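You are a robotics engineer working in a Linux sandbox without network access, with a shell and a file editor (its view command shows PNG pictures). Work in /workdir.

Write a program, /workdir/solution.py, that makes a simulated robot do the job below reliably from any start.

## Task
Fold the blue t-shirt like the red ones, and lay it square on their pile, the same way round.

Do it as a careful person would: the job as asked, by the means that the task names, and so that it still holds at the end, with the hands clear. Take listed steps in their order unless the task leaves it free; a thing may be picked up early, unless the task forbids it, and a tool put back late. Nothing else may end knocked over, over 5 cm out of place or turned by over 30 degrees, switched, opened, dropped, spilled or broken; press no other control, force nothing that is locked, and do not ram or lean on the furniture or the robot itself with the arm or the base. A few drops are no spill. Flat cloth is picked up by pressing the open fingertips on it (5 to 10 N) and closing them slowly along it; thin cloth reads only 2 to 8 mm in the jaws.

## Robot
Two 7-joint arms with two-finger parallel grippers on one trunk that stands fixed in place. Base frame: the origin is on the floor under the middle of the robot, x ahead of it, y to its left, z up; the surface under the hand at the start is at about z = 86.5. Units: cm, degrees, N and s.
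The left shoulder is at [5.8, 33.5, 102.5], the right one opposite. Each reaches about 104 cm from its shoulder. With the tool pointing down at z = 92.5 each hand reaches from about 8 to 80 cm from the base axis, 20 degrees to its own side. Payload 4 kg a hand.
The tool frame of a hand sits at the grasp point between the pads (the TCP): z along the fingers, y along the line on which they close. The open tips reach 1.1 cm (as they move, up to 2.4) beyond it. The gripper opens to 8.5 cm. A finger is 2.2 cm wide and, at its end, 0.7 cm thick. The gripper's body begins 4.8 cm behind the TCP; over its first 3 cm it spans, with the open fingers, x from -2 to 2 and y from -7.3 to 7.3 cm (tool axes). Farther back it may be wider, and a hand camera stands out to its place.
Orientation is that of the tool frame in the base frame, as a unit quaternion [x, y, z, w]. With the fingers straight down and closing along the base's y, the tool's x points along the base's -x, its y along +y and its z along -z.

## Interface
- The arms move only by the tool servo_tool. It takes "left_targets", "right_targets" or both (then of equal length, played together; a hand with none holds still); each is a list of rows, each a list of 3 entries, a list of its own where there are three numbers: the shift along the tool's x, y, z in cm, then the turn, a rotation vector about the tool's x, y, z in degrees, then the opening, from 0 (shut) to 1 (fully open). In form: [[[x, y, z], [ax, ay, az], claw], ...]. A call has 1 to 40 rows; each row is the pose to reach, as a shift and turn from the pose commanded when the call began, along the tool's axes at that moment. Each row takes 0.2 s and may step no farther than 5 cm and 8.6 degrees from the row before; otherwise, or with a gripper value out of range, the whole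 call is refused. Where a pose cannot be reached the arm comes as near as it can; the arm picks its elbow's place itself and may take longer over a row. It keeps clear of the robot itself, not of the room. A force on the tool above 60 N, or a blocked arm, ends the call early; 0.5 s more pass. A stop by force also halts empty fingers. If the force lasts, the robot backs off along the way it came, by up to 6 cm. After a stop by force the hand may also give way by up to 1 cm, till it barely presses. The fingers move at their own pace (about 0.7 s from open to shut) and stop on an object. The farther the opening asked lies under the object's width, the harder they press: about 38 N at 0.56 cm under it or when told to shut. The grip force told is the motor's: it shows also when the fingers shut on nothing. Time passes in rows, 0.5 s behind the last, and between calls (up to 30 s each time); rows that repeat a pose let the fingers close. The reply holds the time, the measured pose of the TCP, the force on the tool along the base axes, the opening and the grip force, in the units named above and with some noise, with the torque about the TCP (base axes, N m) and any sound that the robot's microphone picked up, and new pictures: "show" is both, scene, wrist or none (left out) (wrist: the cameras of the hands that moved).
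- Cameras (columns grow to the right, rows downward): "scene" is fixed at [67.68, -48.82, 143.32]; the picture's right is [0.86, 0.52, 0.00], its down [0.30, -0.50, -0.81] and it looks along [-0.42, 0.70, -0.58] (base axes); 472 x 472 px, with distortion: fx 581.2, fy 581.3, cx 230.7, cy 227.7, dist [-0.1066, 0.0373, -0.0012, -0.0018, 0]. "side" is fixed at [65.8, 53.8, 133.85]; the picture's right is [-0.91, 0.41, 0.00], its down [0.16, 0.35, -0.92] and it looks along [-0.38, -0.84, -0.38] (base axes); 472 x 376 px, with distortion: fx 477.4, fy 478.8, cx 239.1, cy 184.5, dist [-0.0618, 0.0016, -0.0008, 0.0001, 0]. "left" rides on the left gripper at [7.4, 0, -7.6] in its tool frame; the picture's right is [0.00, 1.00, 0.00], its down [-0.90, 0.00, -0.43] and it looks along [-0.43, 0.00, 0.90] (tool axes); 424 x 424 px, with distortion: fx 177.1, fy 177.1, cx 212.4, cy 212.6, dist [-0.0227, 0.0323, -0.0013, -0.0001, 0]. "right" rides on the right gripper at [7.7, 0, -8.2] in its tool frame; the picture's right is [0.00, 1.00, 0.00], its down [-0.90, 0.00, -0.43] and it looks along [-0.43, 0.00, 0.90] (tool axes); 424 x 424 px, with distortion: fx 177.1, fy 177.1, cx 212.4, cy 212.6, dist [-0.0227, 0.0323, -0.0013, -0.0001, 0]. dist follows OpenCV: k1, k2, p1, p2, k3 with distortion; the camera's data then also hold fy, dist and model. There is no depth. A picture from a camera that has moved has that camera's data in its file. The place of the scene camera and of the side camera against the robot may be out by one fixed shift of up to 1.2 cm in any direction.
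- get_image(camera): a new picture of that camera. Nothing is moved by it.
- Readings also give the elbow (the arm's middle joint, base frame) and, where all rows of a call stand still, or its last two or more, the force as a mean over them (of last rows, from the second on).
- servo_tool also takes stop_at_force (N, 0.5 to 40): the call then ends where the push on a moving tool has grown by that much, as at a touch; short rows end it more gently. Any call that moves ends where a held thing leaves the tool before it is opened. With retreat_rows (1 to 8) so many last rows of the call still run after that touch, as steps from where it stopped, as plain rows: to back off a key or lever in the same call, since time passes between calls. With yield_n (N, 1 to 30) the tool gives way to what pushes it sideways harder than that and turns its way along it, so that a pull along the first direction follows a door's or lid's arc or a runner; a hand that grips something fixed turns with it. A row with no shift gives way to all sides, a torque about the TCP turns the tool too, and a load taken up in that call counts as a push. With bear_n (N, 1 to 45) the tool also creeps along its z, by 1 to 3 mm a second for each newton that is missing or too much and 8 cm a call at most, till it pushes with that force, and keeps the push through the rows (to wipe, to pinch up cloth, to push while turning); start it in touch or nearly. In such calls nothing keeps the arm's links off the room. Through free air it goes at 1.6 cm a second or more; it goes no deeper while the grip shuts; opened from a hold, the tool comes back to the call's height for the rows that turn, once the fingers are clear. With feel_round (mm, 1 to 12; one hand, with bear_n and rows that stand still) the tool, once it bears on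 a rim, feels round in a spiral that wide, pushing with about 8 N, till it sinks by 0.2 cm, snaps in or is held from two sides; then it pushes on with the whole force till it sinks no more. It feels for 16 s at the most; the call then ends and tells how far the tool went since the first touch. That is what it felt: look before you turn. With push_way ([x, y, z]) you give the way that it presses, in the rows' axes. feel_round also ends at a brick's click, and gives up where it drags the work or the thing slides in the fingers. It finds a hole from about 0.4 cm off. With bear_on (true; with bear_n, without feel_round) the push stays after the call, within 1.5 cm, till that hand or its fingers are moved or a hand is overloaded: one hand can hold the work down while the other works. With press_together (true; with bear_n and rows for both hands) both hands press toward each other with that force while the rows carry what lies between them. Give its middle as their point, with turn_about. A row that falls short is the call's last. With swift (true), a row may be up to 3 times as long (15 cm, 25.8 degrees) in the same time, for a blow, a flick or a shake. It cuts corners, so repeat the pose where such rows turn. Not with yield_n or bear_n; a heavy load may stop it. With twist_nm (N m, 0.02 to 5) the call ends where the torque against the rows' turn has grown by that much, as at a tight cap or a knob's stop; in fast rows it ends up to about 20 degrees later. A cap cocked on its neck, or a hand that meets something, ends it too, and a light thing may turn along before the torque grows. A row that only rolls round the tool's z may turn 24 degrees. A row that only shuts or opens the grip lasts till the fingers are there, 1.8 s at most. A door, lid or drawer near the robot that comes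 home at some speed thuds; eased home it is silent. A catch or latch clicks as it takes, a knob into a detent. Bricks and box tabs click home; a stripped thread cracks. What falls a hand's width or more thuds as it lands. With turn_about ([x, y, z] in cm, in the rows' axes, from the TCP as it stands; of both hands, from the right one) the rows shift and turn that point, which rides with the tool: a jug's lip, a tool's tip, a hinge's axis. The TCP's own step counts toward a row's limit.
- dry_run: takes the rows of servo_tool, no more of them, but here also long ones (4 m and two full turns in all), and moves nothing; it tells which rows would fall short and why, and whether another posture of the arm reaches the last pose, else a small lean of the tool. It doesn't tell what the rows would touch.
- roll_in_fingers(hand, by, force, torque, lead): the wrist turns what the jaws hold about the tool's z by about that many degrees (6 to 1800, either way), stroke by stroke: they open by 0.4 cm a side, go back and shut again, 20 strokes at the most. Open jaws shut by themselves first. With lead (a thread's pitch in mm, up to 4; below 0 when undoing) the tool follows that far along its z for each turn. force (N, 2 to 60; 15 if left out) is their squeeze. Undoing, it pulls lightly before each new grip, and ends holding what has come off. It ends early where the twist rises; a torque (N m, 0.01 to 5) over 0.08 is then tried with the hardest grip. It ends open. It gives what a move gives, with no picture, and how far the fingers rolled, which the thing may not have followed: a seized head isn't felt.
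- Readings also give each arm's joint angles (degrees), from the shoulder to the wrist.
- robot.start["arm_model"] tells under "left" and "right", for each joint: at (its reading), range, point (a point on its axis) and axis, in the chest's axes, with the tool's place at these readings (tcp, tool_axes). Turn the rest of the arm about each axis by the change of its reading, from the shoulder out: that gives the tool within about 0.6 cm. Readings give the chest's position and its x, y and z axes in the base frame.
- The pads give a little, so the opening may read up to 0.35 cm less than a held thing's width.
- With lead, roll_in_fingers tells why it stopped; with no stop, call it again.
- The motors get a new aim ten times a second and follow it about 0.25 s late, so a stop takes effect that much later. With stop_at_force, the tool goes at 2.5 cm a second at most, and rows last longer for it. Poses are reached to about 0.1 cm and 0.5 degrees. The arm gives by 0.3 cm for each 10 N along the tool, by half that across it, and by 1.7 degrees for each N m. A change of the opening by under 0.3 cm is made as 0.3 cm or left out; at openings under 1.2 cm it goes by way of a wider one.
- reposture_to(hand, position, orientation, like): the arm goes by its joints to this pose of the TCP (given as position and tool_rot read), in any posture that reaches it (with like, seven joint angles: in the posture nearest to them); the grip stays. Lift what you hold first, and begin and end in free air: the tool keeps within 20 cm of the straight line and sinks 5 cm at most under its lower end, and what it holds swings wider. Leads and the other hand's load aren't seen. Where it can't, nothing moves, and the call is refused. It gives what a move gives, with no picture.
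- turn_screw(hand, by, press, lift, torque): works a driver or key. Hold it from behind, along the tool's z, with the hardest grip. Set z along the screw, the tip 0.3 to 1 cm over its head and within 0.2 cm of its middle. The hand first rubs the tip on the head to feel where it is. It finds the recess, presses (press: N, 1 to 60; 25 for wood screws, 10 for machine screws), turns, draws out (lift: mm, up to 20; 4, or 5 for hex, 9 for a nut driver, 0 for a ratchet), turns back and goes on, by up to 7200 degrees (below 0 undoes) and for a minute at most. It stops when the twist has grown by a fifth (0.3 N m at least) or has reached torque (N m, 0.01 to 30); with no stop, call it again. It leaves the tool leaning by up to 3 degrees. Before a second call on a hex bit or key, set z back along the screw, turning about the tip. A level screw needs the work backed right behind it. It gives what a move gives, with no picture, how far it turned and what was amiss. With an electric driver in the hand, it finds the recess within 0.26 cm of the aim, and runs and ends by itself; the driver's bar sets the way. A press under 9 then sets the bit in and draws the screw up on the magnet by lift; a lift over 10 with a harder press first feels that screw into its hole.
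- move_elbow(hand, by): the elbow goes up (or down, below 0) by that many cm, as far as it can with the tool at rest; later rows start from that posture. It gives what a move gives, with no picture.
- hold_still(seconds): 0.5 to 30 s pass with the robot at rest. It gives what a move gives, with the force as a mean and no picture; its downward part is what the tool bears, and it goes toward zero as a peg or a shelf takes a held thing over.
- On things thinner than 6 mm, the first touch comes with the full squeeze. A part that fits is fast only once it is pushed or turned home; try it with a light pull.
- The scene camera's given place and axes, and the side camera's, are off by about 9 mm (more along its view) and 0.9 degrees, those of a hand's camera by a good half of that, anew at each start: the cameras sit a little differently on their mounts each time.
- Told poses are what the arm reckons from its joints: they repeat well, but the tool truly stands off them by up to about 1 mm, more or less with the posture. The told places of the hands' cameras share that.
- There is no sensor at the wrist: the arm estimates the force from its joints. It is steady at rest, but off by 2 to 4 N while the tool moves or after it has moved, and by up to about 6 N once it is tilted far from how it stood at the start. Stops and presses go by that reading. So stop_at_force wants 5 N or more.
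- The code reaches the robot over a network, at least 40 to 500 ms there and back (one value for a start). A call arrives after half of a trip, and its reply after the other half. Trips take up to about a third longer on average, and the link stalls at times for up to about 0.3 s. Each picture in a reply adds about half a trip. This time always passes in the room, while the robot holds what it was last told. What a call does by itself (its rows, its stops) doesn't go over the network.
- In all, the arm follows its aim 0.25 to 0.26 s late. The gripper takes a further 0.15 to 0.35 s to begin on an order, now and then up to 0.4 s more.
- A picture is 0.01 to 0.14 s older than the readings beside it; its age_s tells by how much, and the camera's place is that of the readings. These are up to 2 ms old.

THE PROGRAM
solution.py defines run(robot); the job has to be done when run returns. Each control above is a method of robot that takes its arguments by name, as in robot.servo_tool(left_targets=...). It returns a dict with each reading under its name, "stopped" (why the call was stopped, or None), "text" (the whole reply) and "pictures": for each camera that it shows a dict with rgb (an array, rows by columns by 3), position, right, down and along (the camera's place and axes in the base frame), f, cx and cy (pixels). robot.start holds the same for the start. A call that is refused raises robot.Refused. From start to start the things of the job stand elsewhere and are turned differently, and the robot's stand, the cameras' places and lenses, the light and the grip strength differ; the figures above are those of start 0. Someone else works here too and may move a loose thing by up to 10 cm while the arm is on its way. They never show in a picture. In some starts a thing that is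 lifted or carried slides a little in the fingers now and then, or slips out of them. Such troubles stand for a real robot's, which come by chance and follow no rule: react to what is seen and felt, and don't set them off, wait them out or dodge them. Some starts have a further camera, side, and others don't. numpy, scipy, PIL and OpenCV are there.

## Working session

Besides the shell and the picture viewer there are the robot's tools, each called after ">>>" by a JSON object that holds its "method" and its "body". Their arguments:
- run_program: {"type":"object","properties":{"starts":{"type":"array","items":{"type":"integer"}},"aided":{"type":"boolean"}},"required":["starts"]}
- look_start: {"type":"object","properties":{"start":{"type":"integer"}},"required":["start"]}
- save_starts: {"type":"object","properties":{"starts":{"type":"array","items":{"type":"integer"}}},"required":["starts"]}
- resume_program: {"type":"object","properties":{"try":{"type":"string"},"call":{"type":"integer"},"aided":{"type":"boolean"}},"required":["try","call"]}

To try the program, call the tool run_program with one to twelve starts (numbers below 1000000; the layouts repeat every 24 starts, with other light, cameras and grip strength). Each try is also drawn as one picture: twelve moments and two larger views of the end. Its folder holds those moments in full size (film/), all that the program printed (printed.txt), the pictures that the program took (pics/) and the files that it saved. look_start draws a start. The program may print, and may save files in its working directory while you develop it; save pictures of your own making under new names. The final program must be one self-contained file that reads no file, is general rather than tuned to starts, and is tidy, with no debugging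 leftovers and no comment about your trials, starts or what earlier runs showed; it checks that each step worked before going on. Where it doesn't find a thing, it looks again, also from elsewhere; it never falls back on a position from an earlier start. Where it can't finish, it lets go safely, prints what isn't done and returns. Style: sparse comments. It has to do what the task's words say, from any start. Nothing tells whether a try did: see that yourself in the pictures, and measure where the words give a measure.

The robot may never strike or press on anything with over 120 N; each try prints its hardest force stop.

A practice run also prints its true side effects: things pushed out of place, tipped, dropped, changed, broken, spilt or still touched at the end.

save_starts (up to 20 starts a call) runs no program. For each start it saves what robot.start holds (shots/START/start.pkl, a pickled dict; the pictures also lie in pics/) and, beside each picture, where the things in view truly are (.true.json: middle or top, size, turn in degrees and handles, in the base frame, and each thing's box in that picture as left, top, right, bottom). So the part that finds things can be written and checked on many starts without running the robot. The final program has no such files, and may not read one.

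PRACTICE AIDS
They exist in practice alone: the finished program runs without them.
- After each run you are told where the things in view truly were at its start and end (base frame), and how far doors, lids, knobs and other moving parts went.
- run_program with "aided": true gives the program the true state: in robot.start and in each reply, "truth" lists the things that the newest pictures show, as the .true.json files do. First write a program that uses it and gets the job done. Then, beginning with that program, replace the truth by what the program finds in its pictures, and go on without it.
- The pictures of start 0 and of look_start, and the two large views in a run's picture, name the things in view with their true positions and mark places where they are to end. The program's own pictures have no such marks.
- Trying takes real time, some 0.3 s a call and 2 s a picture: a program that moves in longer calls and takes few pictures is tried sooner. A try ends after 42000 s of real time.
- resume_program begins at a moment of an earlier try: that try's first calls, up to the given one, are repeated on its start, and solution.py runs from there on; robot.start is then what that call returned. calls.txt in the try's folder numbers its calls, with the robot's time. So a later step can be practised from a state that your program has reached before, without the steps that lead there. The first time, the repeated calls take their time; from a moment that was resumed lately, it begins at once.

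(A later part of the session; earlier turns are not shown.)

```bash
cd /workdir; cat src/p0.py src/p1.py
```

```text
"""Spread the blue t-shirt, fold it like the red ones and lay it on their pile."""
import cv2
import numpy as np
from scipy import ndimage as ndi
from scipy.optimize import least_squares, minimize
from scipy.spatial.transform import Rotation

HANDS = ("left", "right")
SIDE = {"left": 1, "right": -1}
SHOULDER = {h: np.array([5.8, 33.5 * SIDE[h], 102.5]) for h in HANDS}
TABLE = 86.5


class GiveUp(Exception):
    pass


def vec(*a):
    return np.array(a, float)


def at(xy, z):
    return vec(xy[0], xy[1], z)


def norm(v):
    return float(np.linalg.norm(v))


def unit(v):
    return v / max(norm(v), 1e-9)


def wrap(a):
    return (a + 180.0) % 360.0 - 180.0


def heading(v):
    return np.degrees(np.arctan2(v[1], v[0]))


def toward(a):
    return vec(np.cos(np.radians(a)), np.sin(np.radians(a)))


def leftward(v):
    return vec(-v[1], v[0])


# ---------------------------------------------------------------- seeing

CELL = 0.25
GX, GY = np.meshgrid(np.arange(10, 100, CELL), np.arange(-100, 100, CELL), indexing="ij")


def points(mask):
    return np.stack([GX[mask], GY[mask]], -1)


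def sample(field, p):
    index = (p[..., 0] - GX[0, 0]) / CELL, (p[..., 1] - GY[0, 0]) / CELL
    return ndi.map_coordinates(field.astype(np.float32), index, order=1)


def morph(mask, op, radius):
    n = 2 * int(round(radius / CELL)) + 1
    return cv2.morphologyEx(mask.astype(np.uint8), op, cv2.getStructuringElement(cv2.MORPH_ELLIPSE, (n, n))) > 0


def largest(mask):
    label, _ = ndi.label(mask)
    return label == 1 + np.argmax(np.bincount(label.ravel(), minlength=2)[1:])


def area(mask):
    return mask.sum() * CELL ** 2


def outline(mask):
    found, _ = cv2.findContours(mask.astype(np.uint8), cv2.RETR_EXTERNAL, cv2.CHAIN_APPROX_NONE)
    j, i = max(found, key=len)[:, 0].T
    return np.stack([GX[i, j], GY[i, j]], -1)


def camera(pic, fix):
    axes = np.array([pic["right"], pic["down"], pic["along"]]).T
    return pic["position"] + axes @ fix[:3], axes @ Rotation.from_rotvec(fix[3:], degrees=True).as_matrix()


class View:
    """A hand camera's picture laid on a level plane, its colours taken relative to the mat's."""

    def __init__(self, pic, fix, z):
        eye, axes = camera(pic, fix)
        x, y, depth = np.moveaxis((np.stack([GX, GY, np.full_like(GX, z)], -1) - eye) @ axes, -1, 0)
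        x, y = x / np.maximum(depth, 1e-3), y / np.maximum(depth, 1e-3)
        k1, k2, p1, p2, k3 = pic.get("dist", np.zeros(5))
        r2 = np.minimum(x * x + y * y, 9.0)
        gain = 1 + r2 * (k1 + r2 * (k2 + r2 * k3))
        u = pic["cx"] + pic["f"] * (x * gain + 2 * p1 * x * y + p2 * (r2 + 2 * x * x))
        v = pic["cy"] + pic.get("fy", pic["f"]) * (y * gain + p1 * (r2 + 2 * y * y) + 2 * p2 * x * y)
        past_fingers = (y < 0.08) | ((np.abs(x) < 0.22) & (y < 0.55))
        self.seen = (depth > 0) & (u > 1) & (u < pic["rgb"].shape[1] - 2) & (v > 1) & past_fingers
        self.slant = np.hypot(GX - eye[0], GY - eye[1]) / (eye[2] - z)
        self.rgb = cv2.remap(pic["rgb"].astype(np.float32), u.astype(np.float32), v.astype(np.float32), cv2.INTER_LINEAR) + 3
        r, g, b = np.moveaxis(cv2.GaussianBlur(self.rgb, (0, 0), 1.5), -1, 0)
        warm = (r - b) / (r + b)
        grey = self.seen & (self.slant < 1.0) & (g > 45) & (warm > -0.06) & (warm < 0.24)
        r, g, b = np.moveaxis(self.rgb / np.median(self.rgb[grey if grey.sum() > 200 else self.seen], 0), -1, 0)
        self.blue = (b - r) / (b + r + 0.04)
        self.red = (r - g) / (r + g + 0.04)
        self.light = g

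    def speckle(self):
        g = np.log(self.rgb.sum(-1))
        g = cv2.GaussianBlur(g, (0, 0), 0.7) - cv2.GaussianBlur(g, (0, 0), 3)
        mat = self.seen & (np.abs(self.blue) < 0.1) & (self.red < 0.1) & (self.slant < 1.3) & (self.light > 0.4)
        return np.clip(g, -0.06, 0.06), morph(mat, cv2.MORPH_ERODE, 1.0)


def match_speckle(a, b, half=20, search=16):
    """Rows of x, y in the first view and x, y of the same patch of mat in the second."""
    rows, wide = [], half + search
    both = ndi.minimum_filter(a[1] & b[1], 2 * half + 1)
    both[:wide] = both[-wide:] = both[:, :wide] = both[:, -wide:] = False
    for i, j in np.argwhere(both[::half, ::half]) * half:
        c = cv2.matchTemplate(b[0][i - wide:i + wide + 1, j - wide:j + wide + 1],
                              a[0][i - half:i + half + 1, j - half:j + half + 1], cv2.TM_CCOEFF_NORMED)
        k, l = np.unravel_index(c.argmax(), c.shape)
        if 0 < min(k, l) and max(k, l) < 2 * search and c.max() > c.mean() + 4.5 * c.std():
            peak = [n - search + 0.5 * (s[0] - s[2]) / (s[0] - 2 * s[1] + s[2] - 1e-9)
                    for n, s in ((k, c[k - 1:k + 2, l]), (l, c[k, l - 1:l + 2]))]
            rows.append((GX[i, j], GY[i, j], GX[i, j] + CELL * peak[0], GY[i, j] + CELL * peak[1]))
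    return np.array(rows)


class Eyes:
    """Learns how the hand cameras sit on their mounts by making their views of the mat agree."""

    def __init__(self):
        self.fix = np.zeros(12)
        self.shots, self.links = [], []

    def learn(self, pics):
        if len(self.shots) >= 16:
            return
        for h, pic in pics.items():
            shot = (h, pic, View(pic, np.zeros(6), TABLE).speckle())
            for other in self.shots:
                rows = match_speckle(shot[2], other[2])
                if len(rows):
                    self.links.append((shot, other, rows))
            self.shots.append(shot)
        if self.links:
            for loss, scale in (("soft_l1", 0.3), ("cauchy", 0.1)):
                self.fix = least_squares(self.mismatch, self.fix, loss=loss, f_scale=scale).x

    def mismatch(self, fix):
        def place(shot, xy):
            told_eye, told_axes = camera(shot[1], np.zeros(6))
            eye, axes = camera(shot[1], fix[:6] if shot[0] == "left" else fix[6:])
            ray = (np.c_[xy, np.full(len(xy), TABLE)] - told_eye) @ told_axes @ axes.T
            return eye[:2] + ray[:, :2] * (TABLE - eye[2]) / ray[:, 2:]
        errors = [(place(a, rows[:, :2]) - place(b, rows[:, 2:])).ravel() for a, b, rows in self.links]
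        return np.concatenate(errors + [0.1 * fix])

    def views(self, shots, z):
        return [View(pic, self.fix[:6] if h == "left" else self.fix[6:], z) for h, pic in shots]


def merged(views, name):
    weight = np.array([v.seen / (0.3 + v.slant ** 2) ** 4 for v in views])
    field = sum(w * getattr(v, name) for w, v in zip(weight, views)) / np.maximum(weight.sum(0), 1e-12)
    return field.astype(np.float32)


def find_mat(views, inside):
    """Near, far, right and left edge of the mat round a point on it; nan where one isn't seen."""
    seen = np.any([v.seen for v in views], 0)
    blue = merged(views, "blue")
    bare = morph(seen & (blue < 0.12) & (merged(views, "red") < 0.3), cv2.MORPH_ERODE, 0.5)
    edges = []
    for axis, grid in enumerate((GX, GY)):
        band = np.abs(GY - inside[1]) < 30 if axis == 0 else (GX > edges[0] + 2) & (GX < edges[1] - 2)
        line = grid[:, 0] if axis == 0 else grid[0]
        for sign in (-1, 1):
            inner, outer = np.roll(blue, 3 * sign, axis), np.roll(blue, -3 * sign, axis)
            valid = band & np.roll(bare, 3 * sign, axis) & np.roll(seen, -3 * sign, axis)
            step = np.where(valid & (inner > -0.25) & (outer < -0.15), np.clip(inner - outer, 0, 0.3), 0)
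            count = valid.sum(1 - axis)
            score = step.sum(1 - axis) / np.maximum(count, 1) * (count * CELL > 12) * (sign * (line - inside[axis]) > 0)
            strong, n = ndi.label(score > 0.08)
            first = strong == (1 if sign > 0 else n)
            edges.append(np.average(line[first], weights=score[first] ** 2) if n else np.nan)
    return np.array(edges)


class Cloth:
    """The blue shirt as seen from above."""

    def __init__(self, views):
        blue, light = merged(views, "blue"), merged(views, "light")
        dyed = morph(blue > 0.19, cv2.MORPH_OPEN, 0.3)
        body = largest(morph(dyed, cv2.MORPH_CLOSE, 1.8))
        beside = morph(body, cv2.MORPH_DILATE, 2.0)
        around = morph(body, cv2.MORPH_DILATE, 5.0) & ~beside & (np.abs(blue) < 0.1) & (light > 0)
        bright = light > 1.17 * (np.percentile(light[around], 80) if around.any() else 1.0)
        white = morph(beside & ~dyed & bright & (blue > -0.1), cv2.MORPH_OPEN, 0.3)
        self.mask = ndi.binary_fill_holes(largest(body | morph(body & dyed | white, cv2.MORPH_CLOSE, 0.8) & beside))
        stripes = morph(morph(self.mask, cv2.MORPH_ERODE, 0.5) & ~dyed & (blue < 0.12), cv2.MORPH_OPEN, 0.3)
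        self.print = morph(morph(stripes, cv2.MORPH_CLOSE, 1.5), cv2.MORPH_OPEN, 1.0)
        self.found = area(self.mask) > 100
        if self.found:
            self.points, self.edge = points(self.mask), outline(self.mask)
            self.centre = self.points.mean(0)

    def farthest(self, direction, among=None):
        p = self.edge if among is None or not among.any() else self.edge[among]
        reach = p @ direction
        return p[reach > reach.max() - 0.4].mean(0)

    def inward(self, p):
        near = self.points[np.linalg.norm(self.points - p, axis=1) < 4.5]
        return unit((near.mean(0) if len(near) else self.centre) - p)

    def corner(self, guess, outward, radius=4.5):
        return self.farthest(outward, np.linalg.norm(self.edge - guess, axis=1) < radius)
```

```bash
cd /workdir; cat src/p2.py tmp/t1.py
```

```text
# ---------------------------------------------------------------- the shirt's pattern

# Half of the flat shirt as (along from the hem, across from the middle), and the print on its front.
HEM, ARMPIT, CUFF, SEAM, NECK = vec(0, 16), vec(25.4, 16), vec(32.3, 24.8), vec(39.3, 14), vec(43.3, 5.2)
TORSO = [HEM, ARMPIT, SEAM, NECK, vec(42, 0)]
SLEEVE = [ARMPIT, vec(24.4, 20), CUFF, SEAM]
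PRINT = [vec(11.5, 12.3), vec(27, 12.3)]
MIDDLE = vec(22, 0)
PATCH = np.stack(np.meshgrid(np.arange(-40, 40, 0.5), np.arange(-40, 40, 0.5), indexing="ij"), -1).astype(np.float32)


def sided(p, side):
    return p * vec(1, side)


def drawn(*halves):
    image = np.zeros((640, 640), np.uint8)
    for half in halves:
        ring = np.array(half + [sided(p, -1) for p in half[::-1]])
        cv2.fillPoly(image, [np.round((ring - MIDDLE + 40.2) * 8).astype(np.int32)[:, ::-1]], 255)
    return cv2.resize(image.astype(np.float32) / 255, (160, 160), interpolation=cv2.INTER_AREA)


PATTERN = np.dstack([drawn(TORSO), drawn(TORSO, SLEEVE), drawn(PRINT)])


class Pose:
    """Where the pattern lies: its hem's middle, the way to the collar and the way to its left as seen from above."""

    def __init__(self, origin, up, left=None):
        self.origin, self.up = origin, up
        self.left = leftward(up) if left is None else left

    def world(self, p):
        return self.origin + p[0] * self.up + p[1] * self.left

    def local(self, p):
        return (p - self.origin) @ np.array([self.up, self.left]).T

    def mirrored(self, point, normal):
        flip = np.eye(2) - 2 * np.outer(normal, normal)
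        return Pose(point + flip @ (self.origin - point), flip @ self.up, flip @ self.left)

    def render(self, centre):
        start = (self.local(centre - 40) - MIDDLE + 40) * 2
        warp = vec((self.left[1], self.left[0], start[1]), (self.up[1], self.up[0], start[0]))
        return cv2.warpAffine(PATTERN, warp, (160, 160), flags=cv2.INTER_LINEAR | cv2.WARP_INVERSE_MAP)


def misfit(model, mask):
    """Cells where the torso is missing or cloth lies outside the pattern; sleeves curl, so they count less."""
    return np.maximum(mask - model[..., 1], 0) + (1 - mask) * (0.7 * model[..., 0] + 0.3 * model[..., 1])


def polish(cost, guesses, steps):
    tries = [minimize(cost, g, method="Nelder-Mead",
                      options={"initial_simplex": np.vstack([g, g + np.diag(steps)]), "xatol": 0.1, "fatol": 0.3})
             for g in guesses]
    return min(tries, key=lambda t: t.fun).x


class Flat:
    """The shirt taken as lying open, at least at its hem. Errors are areas in cm2."""

    def __init__(self, cloth):
        centre, spot = cloth.centre, PATCH + cloth.centre
        mask, printed = sample(cloth.mask, spot), sample(cloth.print, spot)
        self.face_up = area(cloth.print) > 120

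        def pose(x):
            return Pose(centre + x[:2] - MIDDLE[0] * toward(x[2]), toward(x[2]))

        def errors(x):
            p = pose(x)
            model = p.render(centre)
            wrong = misfit(model, mask) + 0.5 * np.abs(printed - self.face_up * model[..., 2])
            low = spot @ p.up < p.origin @ p.up + 21
            return wrong[low].sum() / 4, wrong[~low].sum() / 4

        def cost(x):
            low, high = errors(x)
            return low + 0.4 * high

        guesses = sorted((np.r_[shift * toward(a), a] for a in range(0, 360, 10) for shift in (0, 4)), key=cost)
        best = polish(cost, guesses[:6], [2, 2, 6])
        self.pose = pose(best)
        self.hem_error, self.top_error = errors(best)


class Doubled:
    """The shirt taken as folded once along a straight edge of its outline."""

    def __init__(self, cloth):
        centre, spot = cloth.centre, PATCH + cloth.centre
        mask, printed = sample(cloth.mask, spot), sample(cloth.print, spot)

        def layers(x):
            pose, normal = Pose(centre + x[:2] - MIDDLE[0] * toward(x[2]), toward(x[2])), toward(x[3])
            kept = np.clip((x[4] - PATCH @ normal.astype(np.float32)) * 2 + 0.5, 0, 1)[..., None]
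            poses = pose, pose.mirrored(centre + x[4] * normal, normal)
            return poses, [p.render(centre) * kept for p in poses]

        def cost(x):
            return misfit(np.maximum(*layers(x)[1]), mask).sum() / 4

        guesses = []
        for a, offset in self.straight_edges(cloth.edge - centre):
            normal, along = toward(a), leftward(toward(a))
            for turn in range(0, 360, 10):
                for depth in (0, 4, 8):
                    x = np.r_[(offset - depth) * normal, turn, a, offset]
                    shape = np.maximum(*layers(x)[1])[..., 1]
                    x[:2] -= along * (shape * (PATCH @ along)).sum() / shape.sum()
                    guesses.append(x)
        best = polish(cost, sorted(guesses, key=cost)[:5], [2, 2, 6, 4, 1.5])
        poses, models = layers(best)
        self.error = cost(best)
        self.normal = toward(best[3])
        self.point = centre + best[4] * self.normal
        collar = int((poses[0].world(vec(NECK[0], 0)) - self.point) @ self.normal > 0)
        self.upper, self.lower = poses[collar], poses[1 - collar]
        upper, lower = models[collar], models[1 - collar]
        looks = {(True, True): upper[..., 2], (True, False): lower[..., 2] * (1 - upper[..., 1]),
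                 (False, True): lower[..., 2], (False, False): upper[..., 2] * (1 - lower[..., 1])}
        self.collar_on_top, self.print_outside = min(looks, key=lambda k: np.abs(looks[k] - printed).sum())

    @staticmethod
    def straight_edges(edge):
        lines = []
        for a in range(0, 360, 3):
            reach = edge @ toward(a)
            offsets = reach.max() - np.arange(0, 4.5, 0.5)
            support = (np.abs(reach[:, None] - offsets) < 0.8).sum(0)
            lines.append((support.max(), a, offsets[support.argmax()]))
        chosen = []
        for _, a, offset in sorted(lines, reverse=True):
            if len(chosen) < 3 and all(abs(wrap(a - b)) > 20 for b, _ in chosen):
                chosen.append((a, offset))
        return chosen

    def beyond(self, p):
        """How far a point of the pattern lies past the fold, on the hem's side of it."""
        return (self.upper.world(p) - self.point) @ self.normal
import sys,glob,time,os;sys.path.insert(0,'dev')
exec(open('src/p0.py').read()+open('src/p1.py').read()+open('src/p2.py').read())
from vis0 import load
def tile(views,c,cl,marks,text,hf=32):
    rgb=np.dstack([merged([type('V',(),dict(seen=v.seen,slant=v.slant,c=v.rgb[...,k])) for v in views],'c') for k in (2,1,0)])
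    im=(255*(np.clip(rgb,0,255)/255)**0.7).astype(np.uint8)
    im[cl.mask&~morph(cl.mask,cv2.MORPH_ERODE,0.25)]=(0,255,0);im[cl.print&~morph(cl.print,cv2.MORPH_ERODE,0.25)]=(0,0,255)
    for P,col in marks: cv2.polylines(im,[np.round((P-[10,-100])/CELL).astype(np.int32)[:,::-1]],True,col,1)
    im=np.pad(im,((200,200),(200,200),(0,0)));i,j=((c-[10,-100])/CELL).astype(int)+200;k=int(hf/CELL)
    im=im[i-k:i+k,j-k:j+k][::-1,::-1].copy()
    for n,t in enumerate(text): cv2.putText(im,t,(2,11+12*n),0,0.38,(0,0,0),1)
    return im
half=[HEM,ARMPIT,vec(24.4,20),CUFF,SEAM,NECK];RING=half+[sided(p,-1) for p in half[::-1]]
if __name__=='__main__':
  rows=[]
  for s in sys.argv[2:]:
    r=f'runs/008_start{s}';ns=sorted({f.split('/')[-1][:3] for f in glob.glob(r+'/pics/*_left.png')});E=Eyes();row=[]
    for k,n in enumerate(ns):
        pics={h:load(f'{r}/pics/{n}_{h}') for h in HANDS};E.learn(pics)
        if k<3: continue
        vs=E.views(pics.items(),87.0);cl=Cloth(vs);t0=time.time()
        if k==3: print(s,find_mat(E.views(pics.items(),TABLE),cl.centre).round(1))
        f=Flat(cl);d=Doubled(cl)
        good=f.hem_error+0.4*f.top_error<0.6*d.error
        marks=[(np.array([f.pose.world(p) for p in RING]),(0,255,255))] if good else [(np.array([d.upper.world(p) for p in RING]),(255,0,255))]
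        row.append(tile(vs,cl.centre,cl,marks,[f'{s} A{area(cl.mask):.0f} hem {f.hem_error:.0f} top {f.top_error:.0f} up {f.face_up:d} {time.time()-t0:.1f}s',f'dbl {d.error:.0f} top {d.collar_on_top:d} out {d.print_outside:d} S {d.beyond(CUFF):.0f} {d.beyond(sided(CUFF,-1)):.0f}']))
    rows.append(np.hstack(row+[row[0]*0]*(5-len(row))))
  cv2.imwrite(sys.argv[1],np.vstack(rows))
```

```bash
cd /workdir; cat dev/base1.py dev/e6.py dev/e7.py
```

```text
import time
import numpy as np
import cv2
from scipy import ndimage as ndi
from scipy.spatial.transform import Rotation as Rot

HANDS = ("left", "right")
SHOULDER = {"left": np.array([5.8, 33.5, 102.5]), "right": np.array([5.8, -33.5, 102.5])}
TOP = 86.5


def rot(axis, a):
    return Rot.from_euler(axis, a, degrees=True).as_matrix()


def wrap(a):
    return (a + 180.0) % 360.0 - 180.0


def heading(v):
    return np.degrees(np.arctan2(v[1], v[0]))


def unit(a):
    return np.array([np.cos(np.radians(a)), np.sin(np.radians(a)), 0.0])


def tool(yaw=0.0, tilt=0.0, toward=0.0):
    """Fingers down with the camera at heading yaw, then tipped by tilt so that they point toward a heading."""
    return rot("z", toward) @ rot("y", -tilt) @ rot("z", yaw - toward) @ np.diag([1.0, -1.0, -1.0])


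def reachable(h, p, R):
    w = p - 31.0 * R[:, 2] - SHOULDER[h]
    d = np.linalg.norm(w)
    if not 30.0 < d < 70.5:
        return False
    a = (42.1 ** 2 - 31.4 ** 2 + d * d) / (2 * d)
    up = np.array([0, 0, 1.0]) - w * w[2] / d ** 2
    elbow = w * a / d + up / np.linalg.norm(up) * np.sqrt(42.1 ** 2 - a * a)
    return (w - elbow) @ R[:, 2] / 31.4 > np.cos(np.radians(110))


def aim(h, p, yaw=None, least=0.0):
    p = np.asarray(p, float)
    az = heading(p - SHOULDER[h])
    for tilt in np.arange(least, 100, 2.0):
        R = tool(az if yaw is None else yaw, tilt, az)
        if reachable(h, p, R):
            break
    return R


def tip_reach(claw):
    return 5.7 * np.sqrt(1 - ((claw * 4.25 - 0.5) / 5.7) ** 2) - 3.2


class Bot:
    def __init__(self, robot):
        self.robot = robot
        self.s = dict(robot.start)
        self.claw = {h: 1.0 if self.s[h + "_opening"] > 7.9 else (0.0 if self.s[h + "_opening"] < 1.2 else self.s[h + "_opening"] / 8.5) for h in HANDS}
        self.t0 = time.time()

    def pos(self, h):
        return np.array(self.s[h + "_position"], float)

    def rot(self, h):
        return Rot.from_quat(self.s[h + "_tool_rot"]).as_matrix()

    def take(self, r):
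        self.s.update(r)
        return r

    def send(self, poses, show="none", **kw):
        n = len(next(iter(poses.values())))
        r = None
        for i in range(0, n, 40):
            args = {}
            for h, seq in poses.items():
                p0, R0 = self.pos(h), self.rot(h)
                args[h + "_targets"] = [[(R0.T @ (p - p0)).tolist(), Rot.from_matrix(R0.T @ R).as_rotvec(degrees=True).tolist(), float(c)] for p, R, c in seq[i:i + 40]]
                self.claw[h] = seq[i:i + 40][-1][2]
            r = self.take(self.robot.servo_tool(**args, show=show if i + 40 >= n else "none", **kw))
            if r["stopped"]:
                print("stopped:", r["stopped"])
                break
        return r

    def path(self, ways, step=4.8, turn=8.2, **kw):
        """ways: {hand: [(p, R, claw), ...]}, None keeps a value."""
        if kw.get("swift"):
            turn = 20.0
        cur = {h: (self.pos(h), self.rot(h), self.claw[h]) for h in ways}
        out = {h: [] for h in ways}
        for k in range(len(next(iter(ways.values())))):
            nxt, n = {}, 1
            for h in ways:
                nxt[h] = tuple(c if w is None else w for c, w in zip(cur[h], ways[h][k]))
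                d = np.linalg.norm(np.asarray(nxt[h][0]) - cur[h][0])
                a = np.degrees(Rot.from_matrix(cur[h][1].T @ nxt[h][1]).magnitude())
                n = max(n, int(np.ceil(d / step)), int(np.ceil(a / turn)))
            for h in ways:
                (p0, R0, c0), (p1, R1, c1) = cur[h], nxt[h]
                p1 = np.asarray(p1, float)
                v = Rot.from_matrix(R0.T @ R1).as_rotvec()
                for i in range(1, n + 1):
                    u = i / n
                    out[h].append((p0 + u * (p1 - p0), R0 @ Rot.from_rotvec(u * v).as_matrix(), c1))
                cur[h] = (p1, R1, c1)
        return self.send(out, **kw)

    def go(self, h, p=None, R=None, c=None, **kw):
        return self.path({h: [(p, R, c)]}, **kw)

    def image(self, cam):
        return self.take(self.robot.get_image(camera=cam))["pictures"][cam]

    def home(self, h, p):
        az = heading(p - SHOULDER[h])
        like = [-az if h == "left" else az, 10, 0, 75, 0, 95, 0]
        self.take(self.robot.reposture_to(hand=h, position=list(map(float, p)), orientation=Rot.from_matrix(aim(h, p)).as_quat().tolist(), like=like))

    def pinch(self, hands, force=6.0, show="none"):
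        poses = {}
        for h in hands:
            p, R = self.pos(h), self.rot(h)
            if self.mode == "bear":
                poses[h] = [(p, R, self.claw[h] * u) for u in (1, 1, 0)]
            else:
                g = self.goal[h]
                poses[h] = [(g + R[:, 0] * 0.15 * (i % 2) + [0, 0, dz], R, self.claw[h] * u) for i, (u, dz) in enumerate(((1, -0.3), (1, -0.55), (0.8, -0.5), (0.6, -0.45), (0.4, -0.4), (0.2, -0.4), (0, -0.4), (0, -0.4), (0, -0.4), (0, -0.4)))]
        return self.send(poses, show=show, **({"bear_n": force} if self.mode == "bear" else {}))

    def grab(self, grips, claw=0.5):
        """grips: {hand: (xy, closing heading)}"""
        ways, yaws, self.goal = {}, {}, {}
        for h, (xy, close) in grips.items():
            g = np.array([xy[0], xy[1], TOP + tip_reach(claw) + 0.55])
            az = heading(g - SHOULDER[h])
            mid = az + (0 if len(grips) == 1 else 35 if h == "left" else -35)
            yaws[h] = mid + (close + 90 - mid + 90) % 180 - 90
            R = aim(h, g, yaws[h])
            tip = tip_reach(claw)
            g = g - tip * R[:, 2] - [0, 0, tip] + [0, 0, 1.1 * abs(R[2, 0]) + 2.8 * abs(R[2, 1])]
            self.goal[h] = g
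            ways[h] = [(g + [0, 0, 12], R, claw), (g + [0, 0, 1.5], R, claw), (g, R, claw)]
            yaws[h] = yaws[h]
        self.path(ways)
        self.say("at")
        self.pinch(grips)
        self.say("pinched")
        return yaws

    def view(self, mx, my, gap=14, z=126, yaw=0):
        ways = {}
        for h, s in (("left", 1), ("right", -1)):
            p = np.array([mx - 17, s * max(s * my + gap, -8), z])
            up = self.pos(h)
            up[2] = max(up[2], 100)
            R = tool(s * yaw, 15, 0)
            ways[h] = [(up, None, None), (p, R if reachable(h, p, R) else aim(h, p, s * yaw, 15), 1)]
        r = self.path(ways, show="wrist")
        self.say("view")
        return r["pictures"]

    def blue(self):
        for th in self.s.get("truth", []) or []:
            if "blue" in th.get("name", ""):
                self.last = th
        return self.last

    def say(self, tag):
        s = self.s
        log = open("log.txt", "a")
        print(tag, "t", s["t"], "real %.0f" % (time.time() - self.t0), *[f"| {h[0]} {s[h + '_position']} F{s[h + '_wrist_force']} o{s[h + '_opening']} g{s[h + '_grip_force']} q{[round(a) for a in s[h + '_joint angles']]}" for h in HANDS], file=log)
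        for th in s.get("truth", []) or []:
            if isinstance(th, dict) and "blue" in th.get("name", ""):
                print("    ", {k: v for k, v in th.items() if k in ("own_corners", "neck", "lies_open", "top_z")}, file=log)
        log.close()


def V(*a):
    return np.array(a, float)

def P3(xy, z):
    return V(xy[0], xy[1], z)


def nrm(v):
    return v / np.linalg.norm(v)


def carry(b, seq, yaws):
    ways = {}
    for h in seq:
        ways[h] = [(p, aim(h, p, y), 0) for p, y in zip(seq[h], yaws[h])]
        ways[h] += [(None, None, 0.45), (seq[h][-1] + [0, 0, 5], None, 0.45)]
    return ways


def two(b, A, B, ca, cb, L, hang, mx, my, d, end, shake=False, test=False):
    """A goes to the left hand"""
    ys = b.grab({"left": (A, ca), "right": (B, cb)})
    turn = wrap(90 - heading(A - B))
    seq, yaws = {}, {}
    x0 = end - hang - 5
    for k, t in (("left", 1), ("right", -1)):
        seq[k] = [b.pos(k) + [0, 0, 10]] + [V(mx + d * x, my + t * L / 2, z) for x, z in ((np.clip(x0, -8, 8), 93 + hang), (x0, 93 + hang), (x0 + 9, 86 + hang), (end - 4, 93), (end, 89.8))]
        seq[k][1][0] = np.clip(seq[k][1][0], 44, 48)
        yaws[k] = [ys[k]] + [ys[k] + turn] * 5
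    ways = carry(b, seq, yaws)
    b.path({h: w[:2] for h, w in ways.items()})
    b.say("hang")
    if test:
        for e in (0.5, 1.0, 1.5, 0):
            b.path({h: [(w[1][0] + [0, t * e, 0], w[1][1], 0)] * 3 for (h, w), t in zip(ways.items(), (1, -1))})
            b.say("stretch %.1f" % e)
    if shake:
        b.send({h: [(w[1][0] + [x, 0, 0], aim(h, w[1][0] + [x, 0, 0], yaws[h][1]), 0) for x in (4, 8, 0, -8, 0, 8, 0, -8, -4, 0, 0, 0, 0)] for h, w in ways.items()}, swift=True)
        b.say("shaken")
    b.path({h: w[2:] for h, w in ways.items()})
    b.say("laid")
    b.view(mx, my)


def run(robot):
    b = Bot(robot)
    b.mode = "pos"
    fake = robot.__class__.__name__ == "Fake"
    c = V(*b.blue()["centre"])
    var, alt = {54.0: (1, 0), 59.3: (1, 1), 48.2: (2, 0), 42.4: (2, 1), 58.6: (3, 0), 56.5: (3, 1), 51.3: (4, 0), 46.3: (4, 1), 57.6: (5, 0), 52.6: (5, 1)}[c[0]]
    S = V(*b.blue()["own_corners"][3])
    m = find_mat([View(robot.start["pictures"][h], TOP) for h in HANDS])
    for h in HANDS:
        b.home(h, V(40, b.pos(h)[1], 120))
    mx, my = m[0] + 22.7, np.clip(0, m[3] - 40, m[3] - 29)
    b.view(mx + 15, my, 22, 116, 70)
    b.view(mx + 15, my, 22, 110, -60)
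    b.view(mx, my)
    d = nrm((c - S) * [1, 1, 0])
    h, o, s = ("left", "right", 1) if S[1] > 0 else ("right", "left", -1)
    p = V(35, -s * 35, 122)
    b.go(o, p, aim(o, p, 0))
    y = b.grab({h: (S + 1.0 * d, heading(d))})[h]
    g = b.pos(h)
    y1 = y + (0 - y + 90) % 180 - 90
    seq = [g + [0, 0, 22], V(mx - 3, (g[1] + my - s * 28) / 2, 138), V(mx - 3, my - s * 28, 138), V(mx, my - s * 17, 131), V(mx, my + s * 18, 95), V(mx, my + s * 23, 90)]
    b.path(carry(b, {h: seq}, {h: [y] + [y1] * 5}))
    b.say("laid")
    b.view(mx, my)

    def keys(alt):
        if fake:
            return [V(mx + x, my + y) for x, y in alt]
        return [V(*k[:2]) for k in b.blue()["own_corners"] + [b.blue()["neck"]]]

    def pair(A, B, ia, ib, L, *a, **k):
        (A, ia), (B, ib) = sorted([(A + ia, ia), (B + ib, ib)], key=lambda t: -t[0][1])
        two(b, A, B, heading(ia), heading(ib), L or np.linalg.norm(A - B) + 0.7, *a, **k)

    H0, H1, S2, S3, N = keys([(0, 0), (4, -s * 22), (0, 0), (0, s * 23), (0, 0)])
    u = nrm(H1 - S3)
    d2 = s if var == 3 else -s
    e2 = 2 if var in (2, 4) else 12
    pair(S3, H1, u, -1.8 * u, None, 24, mx, my, d2, e2, test=var == 1)
    H0, H1, S2, S3, N = keys([(d2 * (e2 - 22), 0), (d2 * e2, -s * 22), (d2 * (e2 - 17), -s * 14), (d2 * e2, s * 23), (d2 * (e2 - 17), s * 8)])
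    if var in (1, 5):
        d3 = s * (-1 if alt else 1)
        pair(S2, S3, nrm(N - S2), nrm(N - S3), 41.5, 32, mx, my, d3, 15, shake=var == 5)
        H0, H1, S2, S3, N = keys([(-d3 * 15, -15), (-d3 * 15, 15), (0, 0), (0, 0), (d3 * 15, 0)])
        up = nrm(N - (H0 + H1) / 2)
        u = nrm(H1 - H0)
        pair(H0, H1, 1.3 * (u + up), 1.3 * (up - u), 27, 40, mx, my, -d3, 20, shake=var == 5)
        return
    if var in (2, 4):
        u = nrm(H1 - S3)
        w = nrm(N - S2)
        A = S2 + w
        foot = S3 + u * ((A - S3) @ u)
        r = np.linalg.norm(A - foot)
        p = V(35, s * 35, 122)
        b.go(h, p, aim(h, p, 0))
        y = b.grab({o: (A, heading(w))})[o]
        n = nrm(foot - A)
        seq = [P3(foot - n * r * np.cos(a) + n * 3 * a / np.pi, 89.8 + 0.8 * r * np.sin(a)) for a in np.linspace(0.3, np.pi, 8)]
        b.path(carry(b, {o: seq}, {o: [y] * 8}))
        b.say("flipped")
        b.view(mx, my)
        H0, H1, S2, S3, N = keys([(-d2 * 20, 0), (0, -s * 22), (d2 * 19, -s * 14), (0, s * 23), (d2 * 19, s * 8)])
    u = nrm(H1 - H0)
    if var in (3, 4):
        up = nrm(S3 - H0)
        pair(H0, H1, 1.3 * (u + up), 1.3 * (up - u), 27, 40, mx, my, -1 if alt else 1, 20, shake=True)
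        d4 = -1 if alt else 1
        H0, H1, S2, S3, N = keys([(d4 * 20, -15), (d4 * 20, 15), (-d4 * 10, 22), (-d4 * 10, -22), (-d4 * 20, 0)])
    if var in (2, 3):
        dn = nrm((H0 + H1) / 2 - N)
        A, B = N + 0.55 * (S2 - N), N + 0.55 * (S3 - N)
        d5 = np.sign(-dn[0]) if var == 3 else (-1 if alt else 1)
        pair(A, B, 1.0 * dn, 1.0 * dn, 25, 38, mx, my, d5, 19, shake=bool(alt))

def P3(xy, z):
    return V(xy[0], xy[1], z)


def nrm(v):
    return v / np.linalg.norm(v)


def grip_pose(h, xy, close, claw, z=TOP, least=0):
    best = None
    tip = P3(xy, z + 0.55)
    az = heading(tip - SHOULDER[h])
    for dev in range(-90, 91, 5):
        yaw = az + (close + dev + 90 - az + 90) % 180 - 90
        for tilt in range(least, 60, 2):
            R = tool(yaw, tilt, yaw)
            p = tip - tip_reach(claw) * R[:, 2] + [0, 0, 1.1 * abs(R[2, 0])]
            if reachable(h, p, R):
                cost = (dev / 20) ** 2 + (tilt / 25) ** 2
                if best is None or cost < best[0]:
                    best = (cost, p, R, yaw)
                break
    return best


def hold(h, tip, yaw, lean):
    """pose with the shut fingertips at tip, pointing as near to lean (a level vector, degrees) as reach allows"""
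    out = nrm((tip - SHOULDER[h]) * [1, 1, 0])
    for more in range(0, 140, 2):
        v = lean + out * more
        R = tool(yaw, np.linalg.norm(v), heading(v))
        p = tip - 2.45 * R[:, 2]
        if reachable(h, p, R):
            break
    return p, R


def grab2(b, grips, claw=0.45, z=TOP, least=0):
    ways, yaws, b.goal = {}, {}, {}
    for h, (xy, close) in grips.items():
        _, g, R, yaws[h] = grip_pose(h, xy, close, claw, z, least)
        b.goal[h] = g
        ways[h] = [(g + [0, 0, 8], R, claw), (g + [0, 0, 1.5], R, claw), (g, R, claw)]
    b.path(ways)
    b.pinch(grips)
    b.say("pinched")
    return yaws


def park(b, h):
    p = V(32, 40 if h == "left" else -40, 118)
    b.go(h, p, aim(h, p, 0))


def arc(h, A, B, yaw, rise, tilt, zend, n=6):
    d = nrm(P3(A - B, 0))
    way = []
    for a in np.linspace(0, np.pi, n + 1)[1:]:
        u = (1 - np.cos(a)) / 2
        tip = P3(A + (B - A) * u, TOP + 0.5 + rise * np.sin(a) + zend * u)
        way.append((*hold(h, tip, yaw, d * tilt * a / np.pi), 0))
    p, R, _ = way[-1]
    return way + [(p, R, 0), (p, R, 0.35), (p, R, 0.35), (p - 3 * R[:, 2] + [0, 0, 1], R, 0.35), (p - 3 * R[:, 2] + [0, 0, 6], R, 0.35)]


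def peek(b, h, xy, z=118):
    p = P3(xy, z) - [12, 0, 0]
    R = tool(0, 15, 0)
    b.go(h, p, R if reachable(h, p, R) else aim(h, p, 0, 15), 1, show="both")
    b.say("peek")


def run(robot):
    b = Bot(robot)
    b.mode = "pos"
    b.last = None
    cy = -2.3
    r = robot.dry_run(left_targets=[[[60, 0, 0], [0, 0, 0], 1], [[0, 40, 0], [0, 0, 0], 1]])
    print({k: v for k, v in r.items() if k not in ("pictures", "truth")}, file=open("dry.txt", "w"))
    for h, o, s, order in (("left", "right", 1, (0, 1)), ("right", "left", -1, (1, 0))):
        park(b, o)
        for k in order:
            A = (V(73, cy + s * 18.3), V(43.5, cy + s * 15.4))[k]
            B = V(A[0] + (0.5, -0.5)[k], 2 * (cy + s * 9.2) - A[1])
            y = grab2(b, {h: (A, 90)})[h]
            b.path({h: arc(h, A, B, y, 0.35 * np.linalg.norm(A - B), 30, 1.5)})
            peek(b, h, V(60, cy))
    park(b, "right")
    A = {"left": V(79, cy + 7.5), "right": V(79, cy - 7.5)}
    b.path({h: [(p := V(55, cy + s * 14, 112), aim(h, p, 0), 0.45)] for h, s in zip(HANDS, (1, -1))})
    ys = grab2(b, {h: (A[h], 90) for h in HANDS}, z=TOP + 0.2)
    b.path({h: arc(h, A[h], A[h] - [36, 0], ys[h], 13, 25, 2.5, 8) for h in HANDS})
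    pics = b.view(62, cy)
    b.image("scene")
    b.image("side")
    whole, _ = find_shirt([View(pics[h], TOP + 2) for h in HANDS])
    P = points(whole)
    if robot.__class__.__name__ == "Fake":
        P = np.array([[40, -12], [62, 8]])
    x1, yc = np.percentile(P[:, 0], 99.5), np.median(P[:, 1])
    print("package", P.min(0), P.max(0))
    pile = V(54.5, -54)
    for t in b.s["truth"]:
        if "red t" in t["name"] and t["centre"][2] > 89:
            pile = V(*t["centre"][:2])
    park(b, "left")
    h = "right"
    _, g, R, _ = grip_pose(h, V(x1 - 1.2, yc), 0, 0.6, TOP + 0.4)
    R = tool(90)
    g = V(x1 - 1.2, yc, TOP + 0.95 + tip_reach(0.6))
    b.goal = {h: g}
    b.path({h: [(g + [0, 0, 12], R, 0.6), (g + [0, 0, 3], R, 0.6), (g, R, 0.6)]})
    b.pinch([h], show="both")
    b.say("pinched")
    b.path({h: [(g + [-4, 0, 8], None, 0), (g + [-14, 0, 20], None, 0), (g + [-16, 0, 30], None, 0)]}, show="scene")
    b.image("side")
    b.say("hang")
    xf = pile[0] + 11.4
    b.path({h: [(V(50, -30, 121), tool(0), 0), (*hold(h, V(xf + 3, pile[1], 117.5), -90, V(0, 0, 0)), 0), (None, None, 0), (None, None, 0)]}, show="scene")
    b.say("over")
    way = []
    for s_, z, t in ((-2, 116, 0), (2, 111.5, 5), (16, 98, 25), (22, 93, 35)):
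        way.append((*hold(h, V(xf - s_, pile[1], z), -90, V(t, 0, 0)), 0))
    p, R, _ = way[-1]
    b.path({h: way + [(p, R, 0), (p, R, 0.5), (p, R, 0.5), (p - 4 * R[:, 2], R, 0.5), (p - 4 * R[:, 2] + [0, 0, 8], R, 0.5)]}, step=3.5)
    b.say("laid")
    peek(b, h, pile)
```

```bash
cd /workdir; cat dev/kin.py dev/fk.py dev/orth.py dev/zoom.py dev/mont.py dev/vis0.py dev/logs.py; cat runs/009_start2/calls.txt | head -80; ls runs/009_start2 runs/009_start2/pics | head -80
```

```text
import numpy as np, pickle
from scipy.spatial.transform import Rotation as Rot
class Arm:
    def __init__(s, m, chest):
        s.at=np.array(m['at']); s.rng=np.array(m['range']); s.pt=np.array(m['point'])+chest; s.ax=np.array(m['axis']); s.ax/=np.linalg.norm(s.ax,axis=1)[:,None]
        s.tcp=np.array(m['tcp'])+chest; s.R=np.array(m['tool_axes']).T
    def fk(s,q):
        R=np.eye(3); t=np.zeros(3); P=[];A=[]
        for i in range(7):
            p=R@s.pt[i]+t; a=R@s.ax[i]; P.append(p); A.append(a)
            Q=Rot.from_rotvec(a*np.radians(q[i]-s.at[i])).as_matrix()
            R=Q@R; t=Q@(t-p)+p
        return R@s.tcp+t, R@s.R, np.array(P), np.array(A)
    def ik(s,q,p,R,it=30):
        q=np.array(q,float)
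        for _ in range(it):
            t,Q,P,A=s.fk(q)
            e=np.r_[p-t,20*Rot.from_matrix(R@Q.T).as_rotvec()]
            if np.linalg.norm(e)<0.02: break
            J=np.vstack([np.cross(A,t-P).T,20*A.T])
            for k in range(3):
                d=np.degrees(J.T@np.linalg.solve(J@J.T+0.5*np.eye(6),e))
                bad=((q+d<s.rng[:,0]+2)&(d<0))|((q+d>s.rng[:,1]-2)&(d>0))
                if not bad.any(): break
                J[:,bad]=0
            d*=min(1,10/(np.abs(d).max()+1e-9)); q=np.clip(q+d,s.rng[:,0]+2,s.rng[:,1]-2)
        return q,np.linalg.norm(e)
class Refused(Exception): pass
class Fake:
    """kinematics only stand-in, to catch slips in the code before a slow try"""
    Refused=Refused
    def __init__(s,n,verbose=True):
        import json,glob
        s.start=pickle.load(open(f'/workdir/shots/{n}/start.pkl','rb'))
        T={}
        for f in glob.glob(f'/workdir/shots/{n}/pics/*.true.json'):
            for t in json.load(open(f))['things']: T[(t['name'],tuple(t['centre']))]=t
        s.start['truth']=list(T.values())
        s.s=dict(s.start); s.v=verbose
        s.arm={h:Arm(s.start['arm_model'][h],np.array(s.start['chest position'])) for h in('left','right')}
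        s.q={h:s.arm[h].at.copy() for h in s.arm}; s.n=0
    def out(s):
        for h in s.arm:
            p,R,P,A=s.arm[h].fk(s.q[h]); s.s[h+'_position']=p.round(2).tolist(); s.s[h+'_tool_rot']=Rot.from_matrix(R).as_quat().tolist(); s.s[h+'_joint angles']=s.q[h].round(1).tolist(); s.s[h+'_elbow']=P[3].round(1).tolist()
        return dict(s.s)
    def gap(s):
        pts=[]
        for h in s.arm:
            p,R,P,A=s.arm[h].fk(s.q[h]); ch=[P[1],P[3],P[5],p-6*R[:,2]]
            pts.append(np.vstack([np.linspace(a,b,10) for a,b in zip(ch,ch[1:])]))
        return np.linalg.norm(pts[0][:,None]-pts[1][None],axis=2).min()
    def servo_tool(s,show=None,swift=False,**kw):
        s.n+=1; k=3 if swift else 1; worst={}; g=99
        st={h:s.arm[h].fk(s.q[h])[:2] for h in s.arm}; n=0
        hs=[h for h in s.arm if kw.get(h+'_targets')]
        n=len(kw[hs[0]+'_targets']); assert 1<=n<=40 and all(len(kw[h+'_targets'])==n for h in hs)
        for i in range(n):
            for h in hs:
                rows=kw[h+'_targets']; r=rows[i]; pr=rows[i-1] if i else [[0,0,0],[0,0,0],0]
                d=np.linalg.norm(np.subtract(r[0],pr[0])); rv=(Rot.from_rotvec(pr[1],degrees=True).inv()*Rot.from_rotvec(r[1],degrees=True)).as_rotvec(degrees=True)
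                a=np.linalg.norm(rv)
                if d>5*k or a>(24 if (np.linalg.norm(rv[:2])<0.05 and d<0.01) else 8.6*k) or not 0<=r[2]<=1: raise Refused(f'row {i} {d} {a}')
                p0,R0=st[h]
                s.q[h],e=s.arm[h].ik(s.q[h],p0+R0@r[0],R0@Rot.from_rotvec(r[1],degrees=True).as_matrix())
                worst[h]=max(worst.get(h,0),e)
                s.s[h+'_opening']=max(0.4,8.5*r[2])
            g=min(g,s.gap())
        s.s['t']=round(s.s['t']+0.2*n+0.9,1)
        o=s.out()
        if s.v: print('   [%d] t%.1f n%d gap %.0f'%(s.n,s.s['t'],n,g),*[f"{h[0]} err {worst[h]:.1f} q{s.q[h].round().astype(int).tolist()} elb{np.round(s.s[h+'_elbow']).astype(int).tolist()}" for h in hs])
        return o
    def get_image(s,camera): return s.out()
    def dry_run(s,**kw): return s.out()
    def hold_still(s,seconds): s.s['t']+=seconds; return s.out()
    def reposture_to(s,hand,position,orientation,like=None):
        s.q[hand],e=s.arm[hand].ik(like if like is not None else s.q[hand],np.array(position),Rot.from_quat(orientation).as_matrix(),200)
        if s.v: print('   reposture',hand,round(e,2),s.q[hand].round())
        s.s['t']+=4
        return s.out()
import sys,os; sys.path[:0]=['/workdir','/workdir/dev']
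import solution, kin, json
for n in sys.argv[1:]:
    print('==',n)
    solution.Bot.say=lambda s,t: None
    f=kin.Fake(int(n))
    if os.environ.get('HOME_'):
        b=solution.Bot(f)
        for h in solution.HANDS: b.home(h,solution.V(40,b.pos(h)[1],120))
        f.start.update(f.out())
    solution.run(f)
"""python3 orth.py out.png skip run1 run2 ...: one row of merged top views per run"""
import sys,glob,os,re,json
sys.path.insert(0,'/workdir/dev')
import numpy as np,cv2
from vis0 import load
from lib import project
def top(pics,x0,x1,y0,y1,res,z=87.0):
    X,Y=np.meshgrid(np.arange(x1,x0,-res),np.arange(y1,y0,-res),indexing='ij')
    acc=np.zeros(X.shape+(3,));W=np.zeros(X.shape)
    for p in pics:
        u,v=project(p,np.stack([X,Y,np.full_like(X,z)],-1))
        h,w=p['rgb'].shape[:2]
        between=(np.abs(u-p['cx'])<0.24*p['f'])&(v<p['cy']+0.6*p['f'])
        seen=(u>1)&(u<w-2)&(v>1)&((v<p['cy']+0.08*p['f'])|between)
        rgb=cv2.remap(p['rgb'].astype(np.float32),u.astype(np.float32),v.astype(np.float32),cv2.INTER_CUBIC)
        off=np.hypot(X-p['position'][0],Y-p['position'][1])/(p['position'][2]-z)
        wt=seen/(0.3+off**2)**8
        acc+=rgb*wt[...,None];W+=wt
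    return np.clip(acc/np.maximum(W,1e-12)[...,None],0,255).astype(np.uint8)
if __name__=='__main__':
    rows=[];skip=int(sys.argv[2]);res=float(os.environ.get('RES',0.25))
    for r in sys.argv[3:]:
        ns=sorted({f.split('/')[-1][:3] for f in glob.glob(r+'/pics/*_left.png')})[skip:]
        row=[]
        for n in ns:
            pics=[load(f'{r}/pics/{n}_{h}') for h in('left','right') if os.path.exists(f'{r}/pics/{n}_{h}.png')]
            cx=pics[0]['position'][0]+8;cy=np.mean([p['position'][1] for p in pics])
            im=top(pics,cx-30,cx+30,cy-36,cy+36,res)[...,::-1].copy()
            cv2.putText(im,r.split('_')[-1]+' '+n,(3,12),0,0.45,(0,255,255),1)
            row.append(im[:int(60/res),:int(72/res)])
        rows.append(np.hstack(row))
    w=max(r.shape[1] for r in rows)
    cv2.imwrite(sys.argv[1],np.vstack([np.pad(r,((0,2),(0,w-r.shape[1]),(0,0))) for r in rows]))
"""python3 zoom.py out.png res run:pic:cx:cy:half ..."""
import sys;sys.path.insert(0,'/workdir/dev')
from orth import *
from vis0 import grid
res=float(sys.argv[2]);ims=[]
for a in sys.argv[3:]:
    r,n,cx,cy,hf,*z=a.split(':');cx,cy,hf=float(cx),float(cy),float(hf);r='/workdir/runs/'+r
    pics=[load(f'{r}/pics/{n[:3]}_{h}') for h in('left','right') if os.path.exists(f'{r}/pics/{n[:3]}_{h}.png') and (len(n)==3 or n[3]==h[0])]
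    k=int(2*hf/res);im=top(pics,cx-hf,cx+hf,cy-hf,cy+hf,res,float(z[0]) if z else 87)[:k,:k,::-1]
    ims.append(grid((255*(im/255.)**0.7).astype(np.uint8),cx+hf,cy+hf,res,5))
c=int(os.environ.get('C',2))
while len(ims)%c: ims.append(ims[0]*0)
cv2.imwrite(sys.argv[1],np.vstack([np.hstack(ims[i:i+c]) for i in range(0,len(ims),c)]))
import sys, cv2, numpy as np, os
# usage: mont.py out cols size files...
out, cols, size = sys.argv[1], int(sys.argv[2]), int(sys.argv[3])
ims=[]
for f in sys.argv[4:]:
    a=cv2.imread(f); k=size/max(a.shape[:2]); a=cv2.resize(a,None,fx=k,fy=k,interpolation=cv2.INTER_AREA if k<1 else cv2.INTER_CUBIC)
    im=np.zeros((size,size,3),np.uint8); im[:a.shape[0],:a.shape[1]]=a[:size,:size]
    cv2.putText(im,os.path.basename(f)[:-4],(4,14),0,0.45,(0,255,0),1)
    ims.append(im)
while len(ims)%cols: ims.append(np.zeros_like(ims[0]))
cv2.imwrite(out,np.vstack([np.hstack(ims[i:i+cols]) for i in range(0,len(ims),cols)]))
import numpy as np, cv2, json, pickle
def load(path):
    d=json.load(open(path+'.json')); d={k:(np.array(v) if isinstance(v,list) else v) for k,v in d.items()}
    d['rgb']=cv2.imread(path+'.png')[:,:,::-1].copy(); return d
def project(pic,P):
    d=np.asarray(P,float)-pic['position']
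    z=d@pic['along']; zz=np.maximum(z,1e-3)
    x=d@pic['right']/zz; y=d@pic['down']/zz
    k1,k2,p1,p2,k3=pic.get('dist',np.zeros(5))
    r2=np.minimum(x*x+y*y,9); g=1+r2*(k1+r2*(k2+r2*k3))
    u=pic['cx']+pic['f']*(x*g+2*p1*x*y+p2*(r2+2*x*x)); v=pic['cy']+pic.get('fy',pic['f'])*(y*g+p1*(r2+2*y*y)+2*p2*x*y)
    return np.where(z>0,u,-1e4),np.where(z>0,v,-1e4)
def ortho(pic,x0,x1,y0,y1,z,res):
    X,Y=np.meshgrid(np.arange(x1,x0,-res),np.arange(y1,y0,-res),indexing='ij')
    u,v=project(pic,np.stack([X,Y,np.full_like(X,z)],-1))
    return cv2.remap(pic['rgb'],u.astype(np.float32),v.astype(np.float32),cv2.INTER_LINEAR)
def grid(im,x1,y1,res,step=10):
    im=im.copy()
    for x in range(-100,200,step):
        r=int(round((x1-x)/res))
        if 0<=r<im.shape[0]: cv2.line(im,(0,r),(8,r),(0,255,0),1); cv2.putText(im,str(x),(9,r+4),0,0.35,(0,255,0),1)
        for y in range(-200,200,step):
            c=int(round((y1-y)/res))
            if 0<=r<im.shape[0] and 0<=c<im.shape[1]: im[max(r-1,0):r+1,max(c-1,0):c+1]=(0,255,0)
    for y in range(-200,200,step):
        c=int(round((y1-y)/res))
        if 0<=c<im.shape[1]: cv2.putText(im,str(y),(c-8,10),0,0.35,(0,255,0),1)
    return im
import re,ast,numpy as np
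def read(run):
    out=[];L=open(run+'/log.txt').read().splitlines()
    for i,l in enumerate(L):
        if l.startswith(' ') or '|' not in l: continue
        d={'tag':l.split(' t ')[0],'t':float(l.split(' t ')[1].split()[0])}
        for h,s in zip('lr',l.split('|')[1:]):
            d[h]=np.array(ast.literal_eval(re.search(r'\[.*?\]',s).group()));d[h+'o']=float(re.search(r' o([-\d.]+)',s).group(1));d[h+'g']=float(re.search(r' g([-\d.]+)',s).group(1))
        if i+1<len(L) and L[i+1].startswith('    '):
            t=ast.literal_eval(L[i+1].strip());d['K']=np.array(t['own_corners']+[t['neck']]);d['open']=t['lies_open']
        out.append(d)
    return out
1 8.4 s reposture_to
2 16.3 s reposture_to
3 19.9 s servo_tool
4 24.4 s servo_tool
5 27.3 s servo_tool
6 29.7 s servo_tool
7 32.7 s servo_tool
8 35.5 s servo_tool
9 43.7 s servo_tool
10 47.0 s servo_tool
11 54.4 s servo_tool
12 57.2 s servo_tool
13 60.0 s servo_tool
14 61.4 s servo_tool
15 62.8 s servo_tool
16 64.3 s servo_tool
17 65.7 s servo_tool
18 69.9 s servo_tool
19 74.1 s servo_tool
20 79.9 s servo_tool
21 83.3 s servo_tool
22 86.5 s servo_tool
23 91.5 s servo_tool
24 96.8 s servo_tool
25 99.9 s servo_tool
26 103.3 s servo_tool
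27 106.7 s servo_tool
28 113.7 s servo_tool
29 116.5 s servo_tool
30 117.1 s dry_run
31 119.9 s servo_tool
32 123.1 s servo_tool
33 125.9 s servo_tool
34 129.5 s servo_tool
35 132.5 s servo_tool
36 136.2 s servo_tool
37 139.0 s servo_tool
38 142.8 s servo_tool
39 144.7 s servo_tool
40 148.6 s servo_tool
41 152.2 s servo_tool
42 155.0 s servo_tool
43 159.0 s servo_tool
44 160.8 s servo_tool
45 164.2 s servo_tool
46 167.0 s servo_tool
47 170.9 s servo_tool
48 173.2 s servo_tool
49 176.8 s servo_tool
50 180.1 s servo_tool
51 183.5 s servo_tool
52 186.3 s servo_tool
53 192.1 s servo_tool
54 194.6 s servo_tool
55 195.2 s get_image
56 195.7 s get_image
57 198.2 s servo_tool
58 202.2 s servo_tool
59 205.0 s servo_tool
60 208.0 s servo_tool
61 208.4 s get_image
62 214.4 s servo_tool
63 220.6 s servo_tool
64 223.8 s servo_tool
runs/009_start2:
calls.txt
dry.txt
film
film.png
log.txt
pics
printed.txt
solution.py

runs/009_start2/pics:
046_left.json
046_left.png
046_right.json
046_right.png
054_left.json
054_left.png
054_scene.json
054_scene.png
059_left.json
059_left.png
059_scene.json
059_scene.png
065_right.json
065_right.png
065_scene.json
065_scene.png
070_right.json
070_right.png
070_scene.json
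070_scene.png
077_left.json
077_left.png
077_right.json
077_right.png
079_scene.json
079_scene.png
080_side.json
080_side.png
083_right.json
083_right.png
083_scene.json
083_scene.png
084_scene.json
084_scene.png
085_side.json
085_side.png
086_scene.json
086_scene.png
088_right.json
088_right.png
088_scene.json
088_scene.png
```

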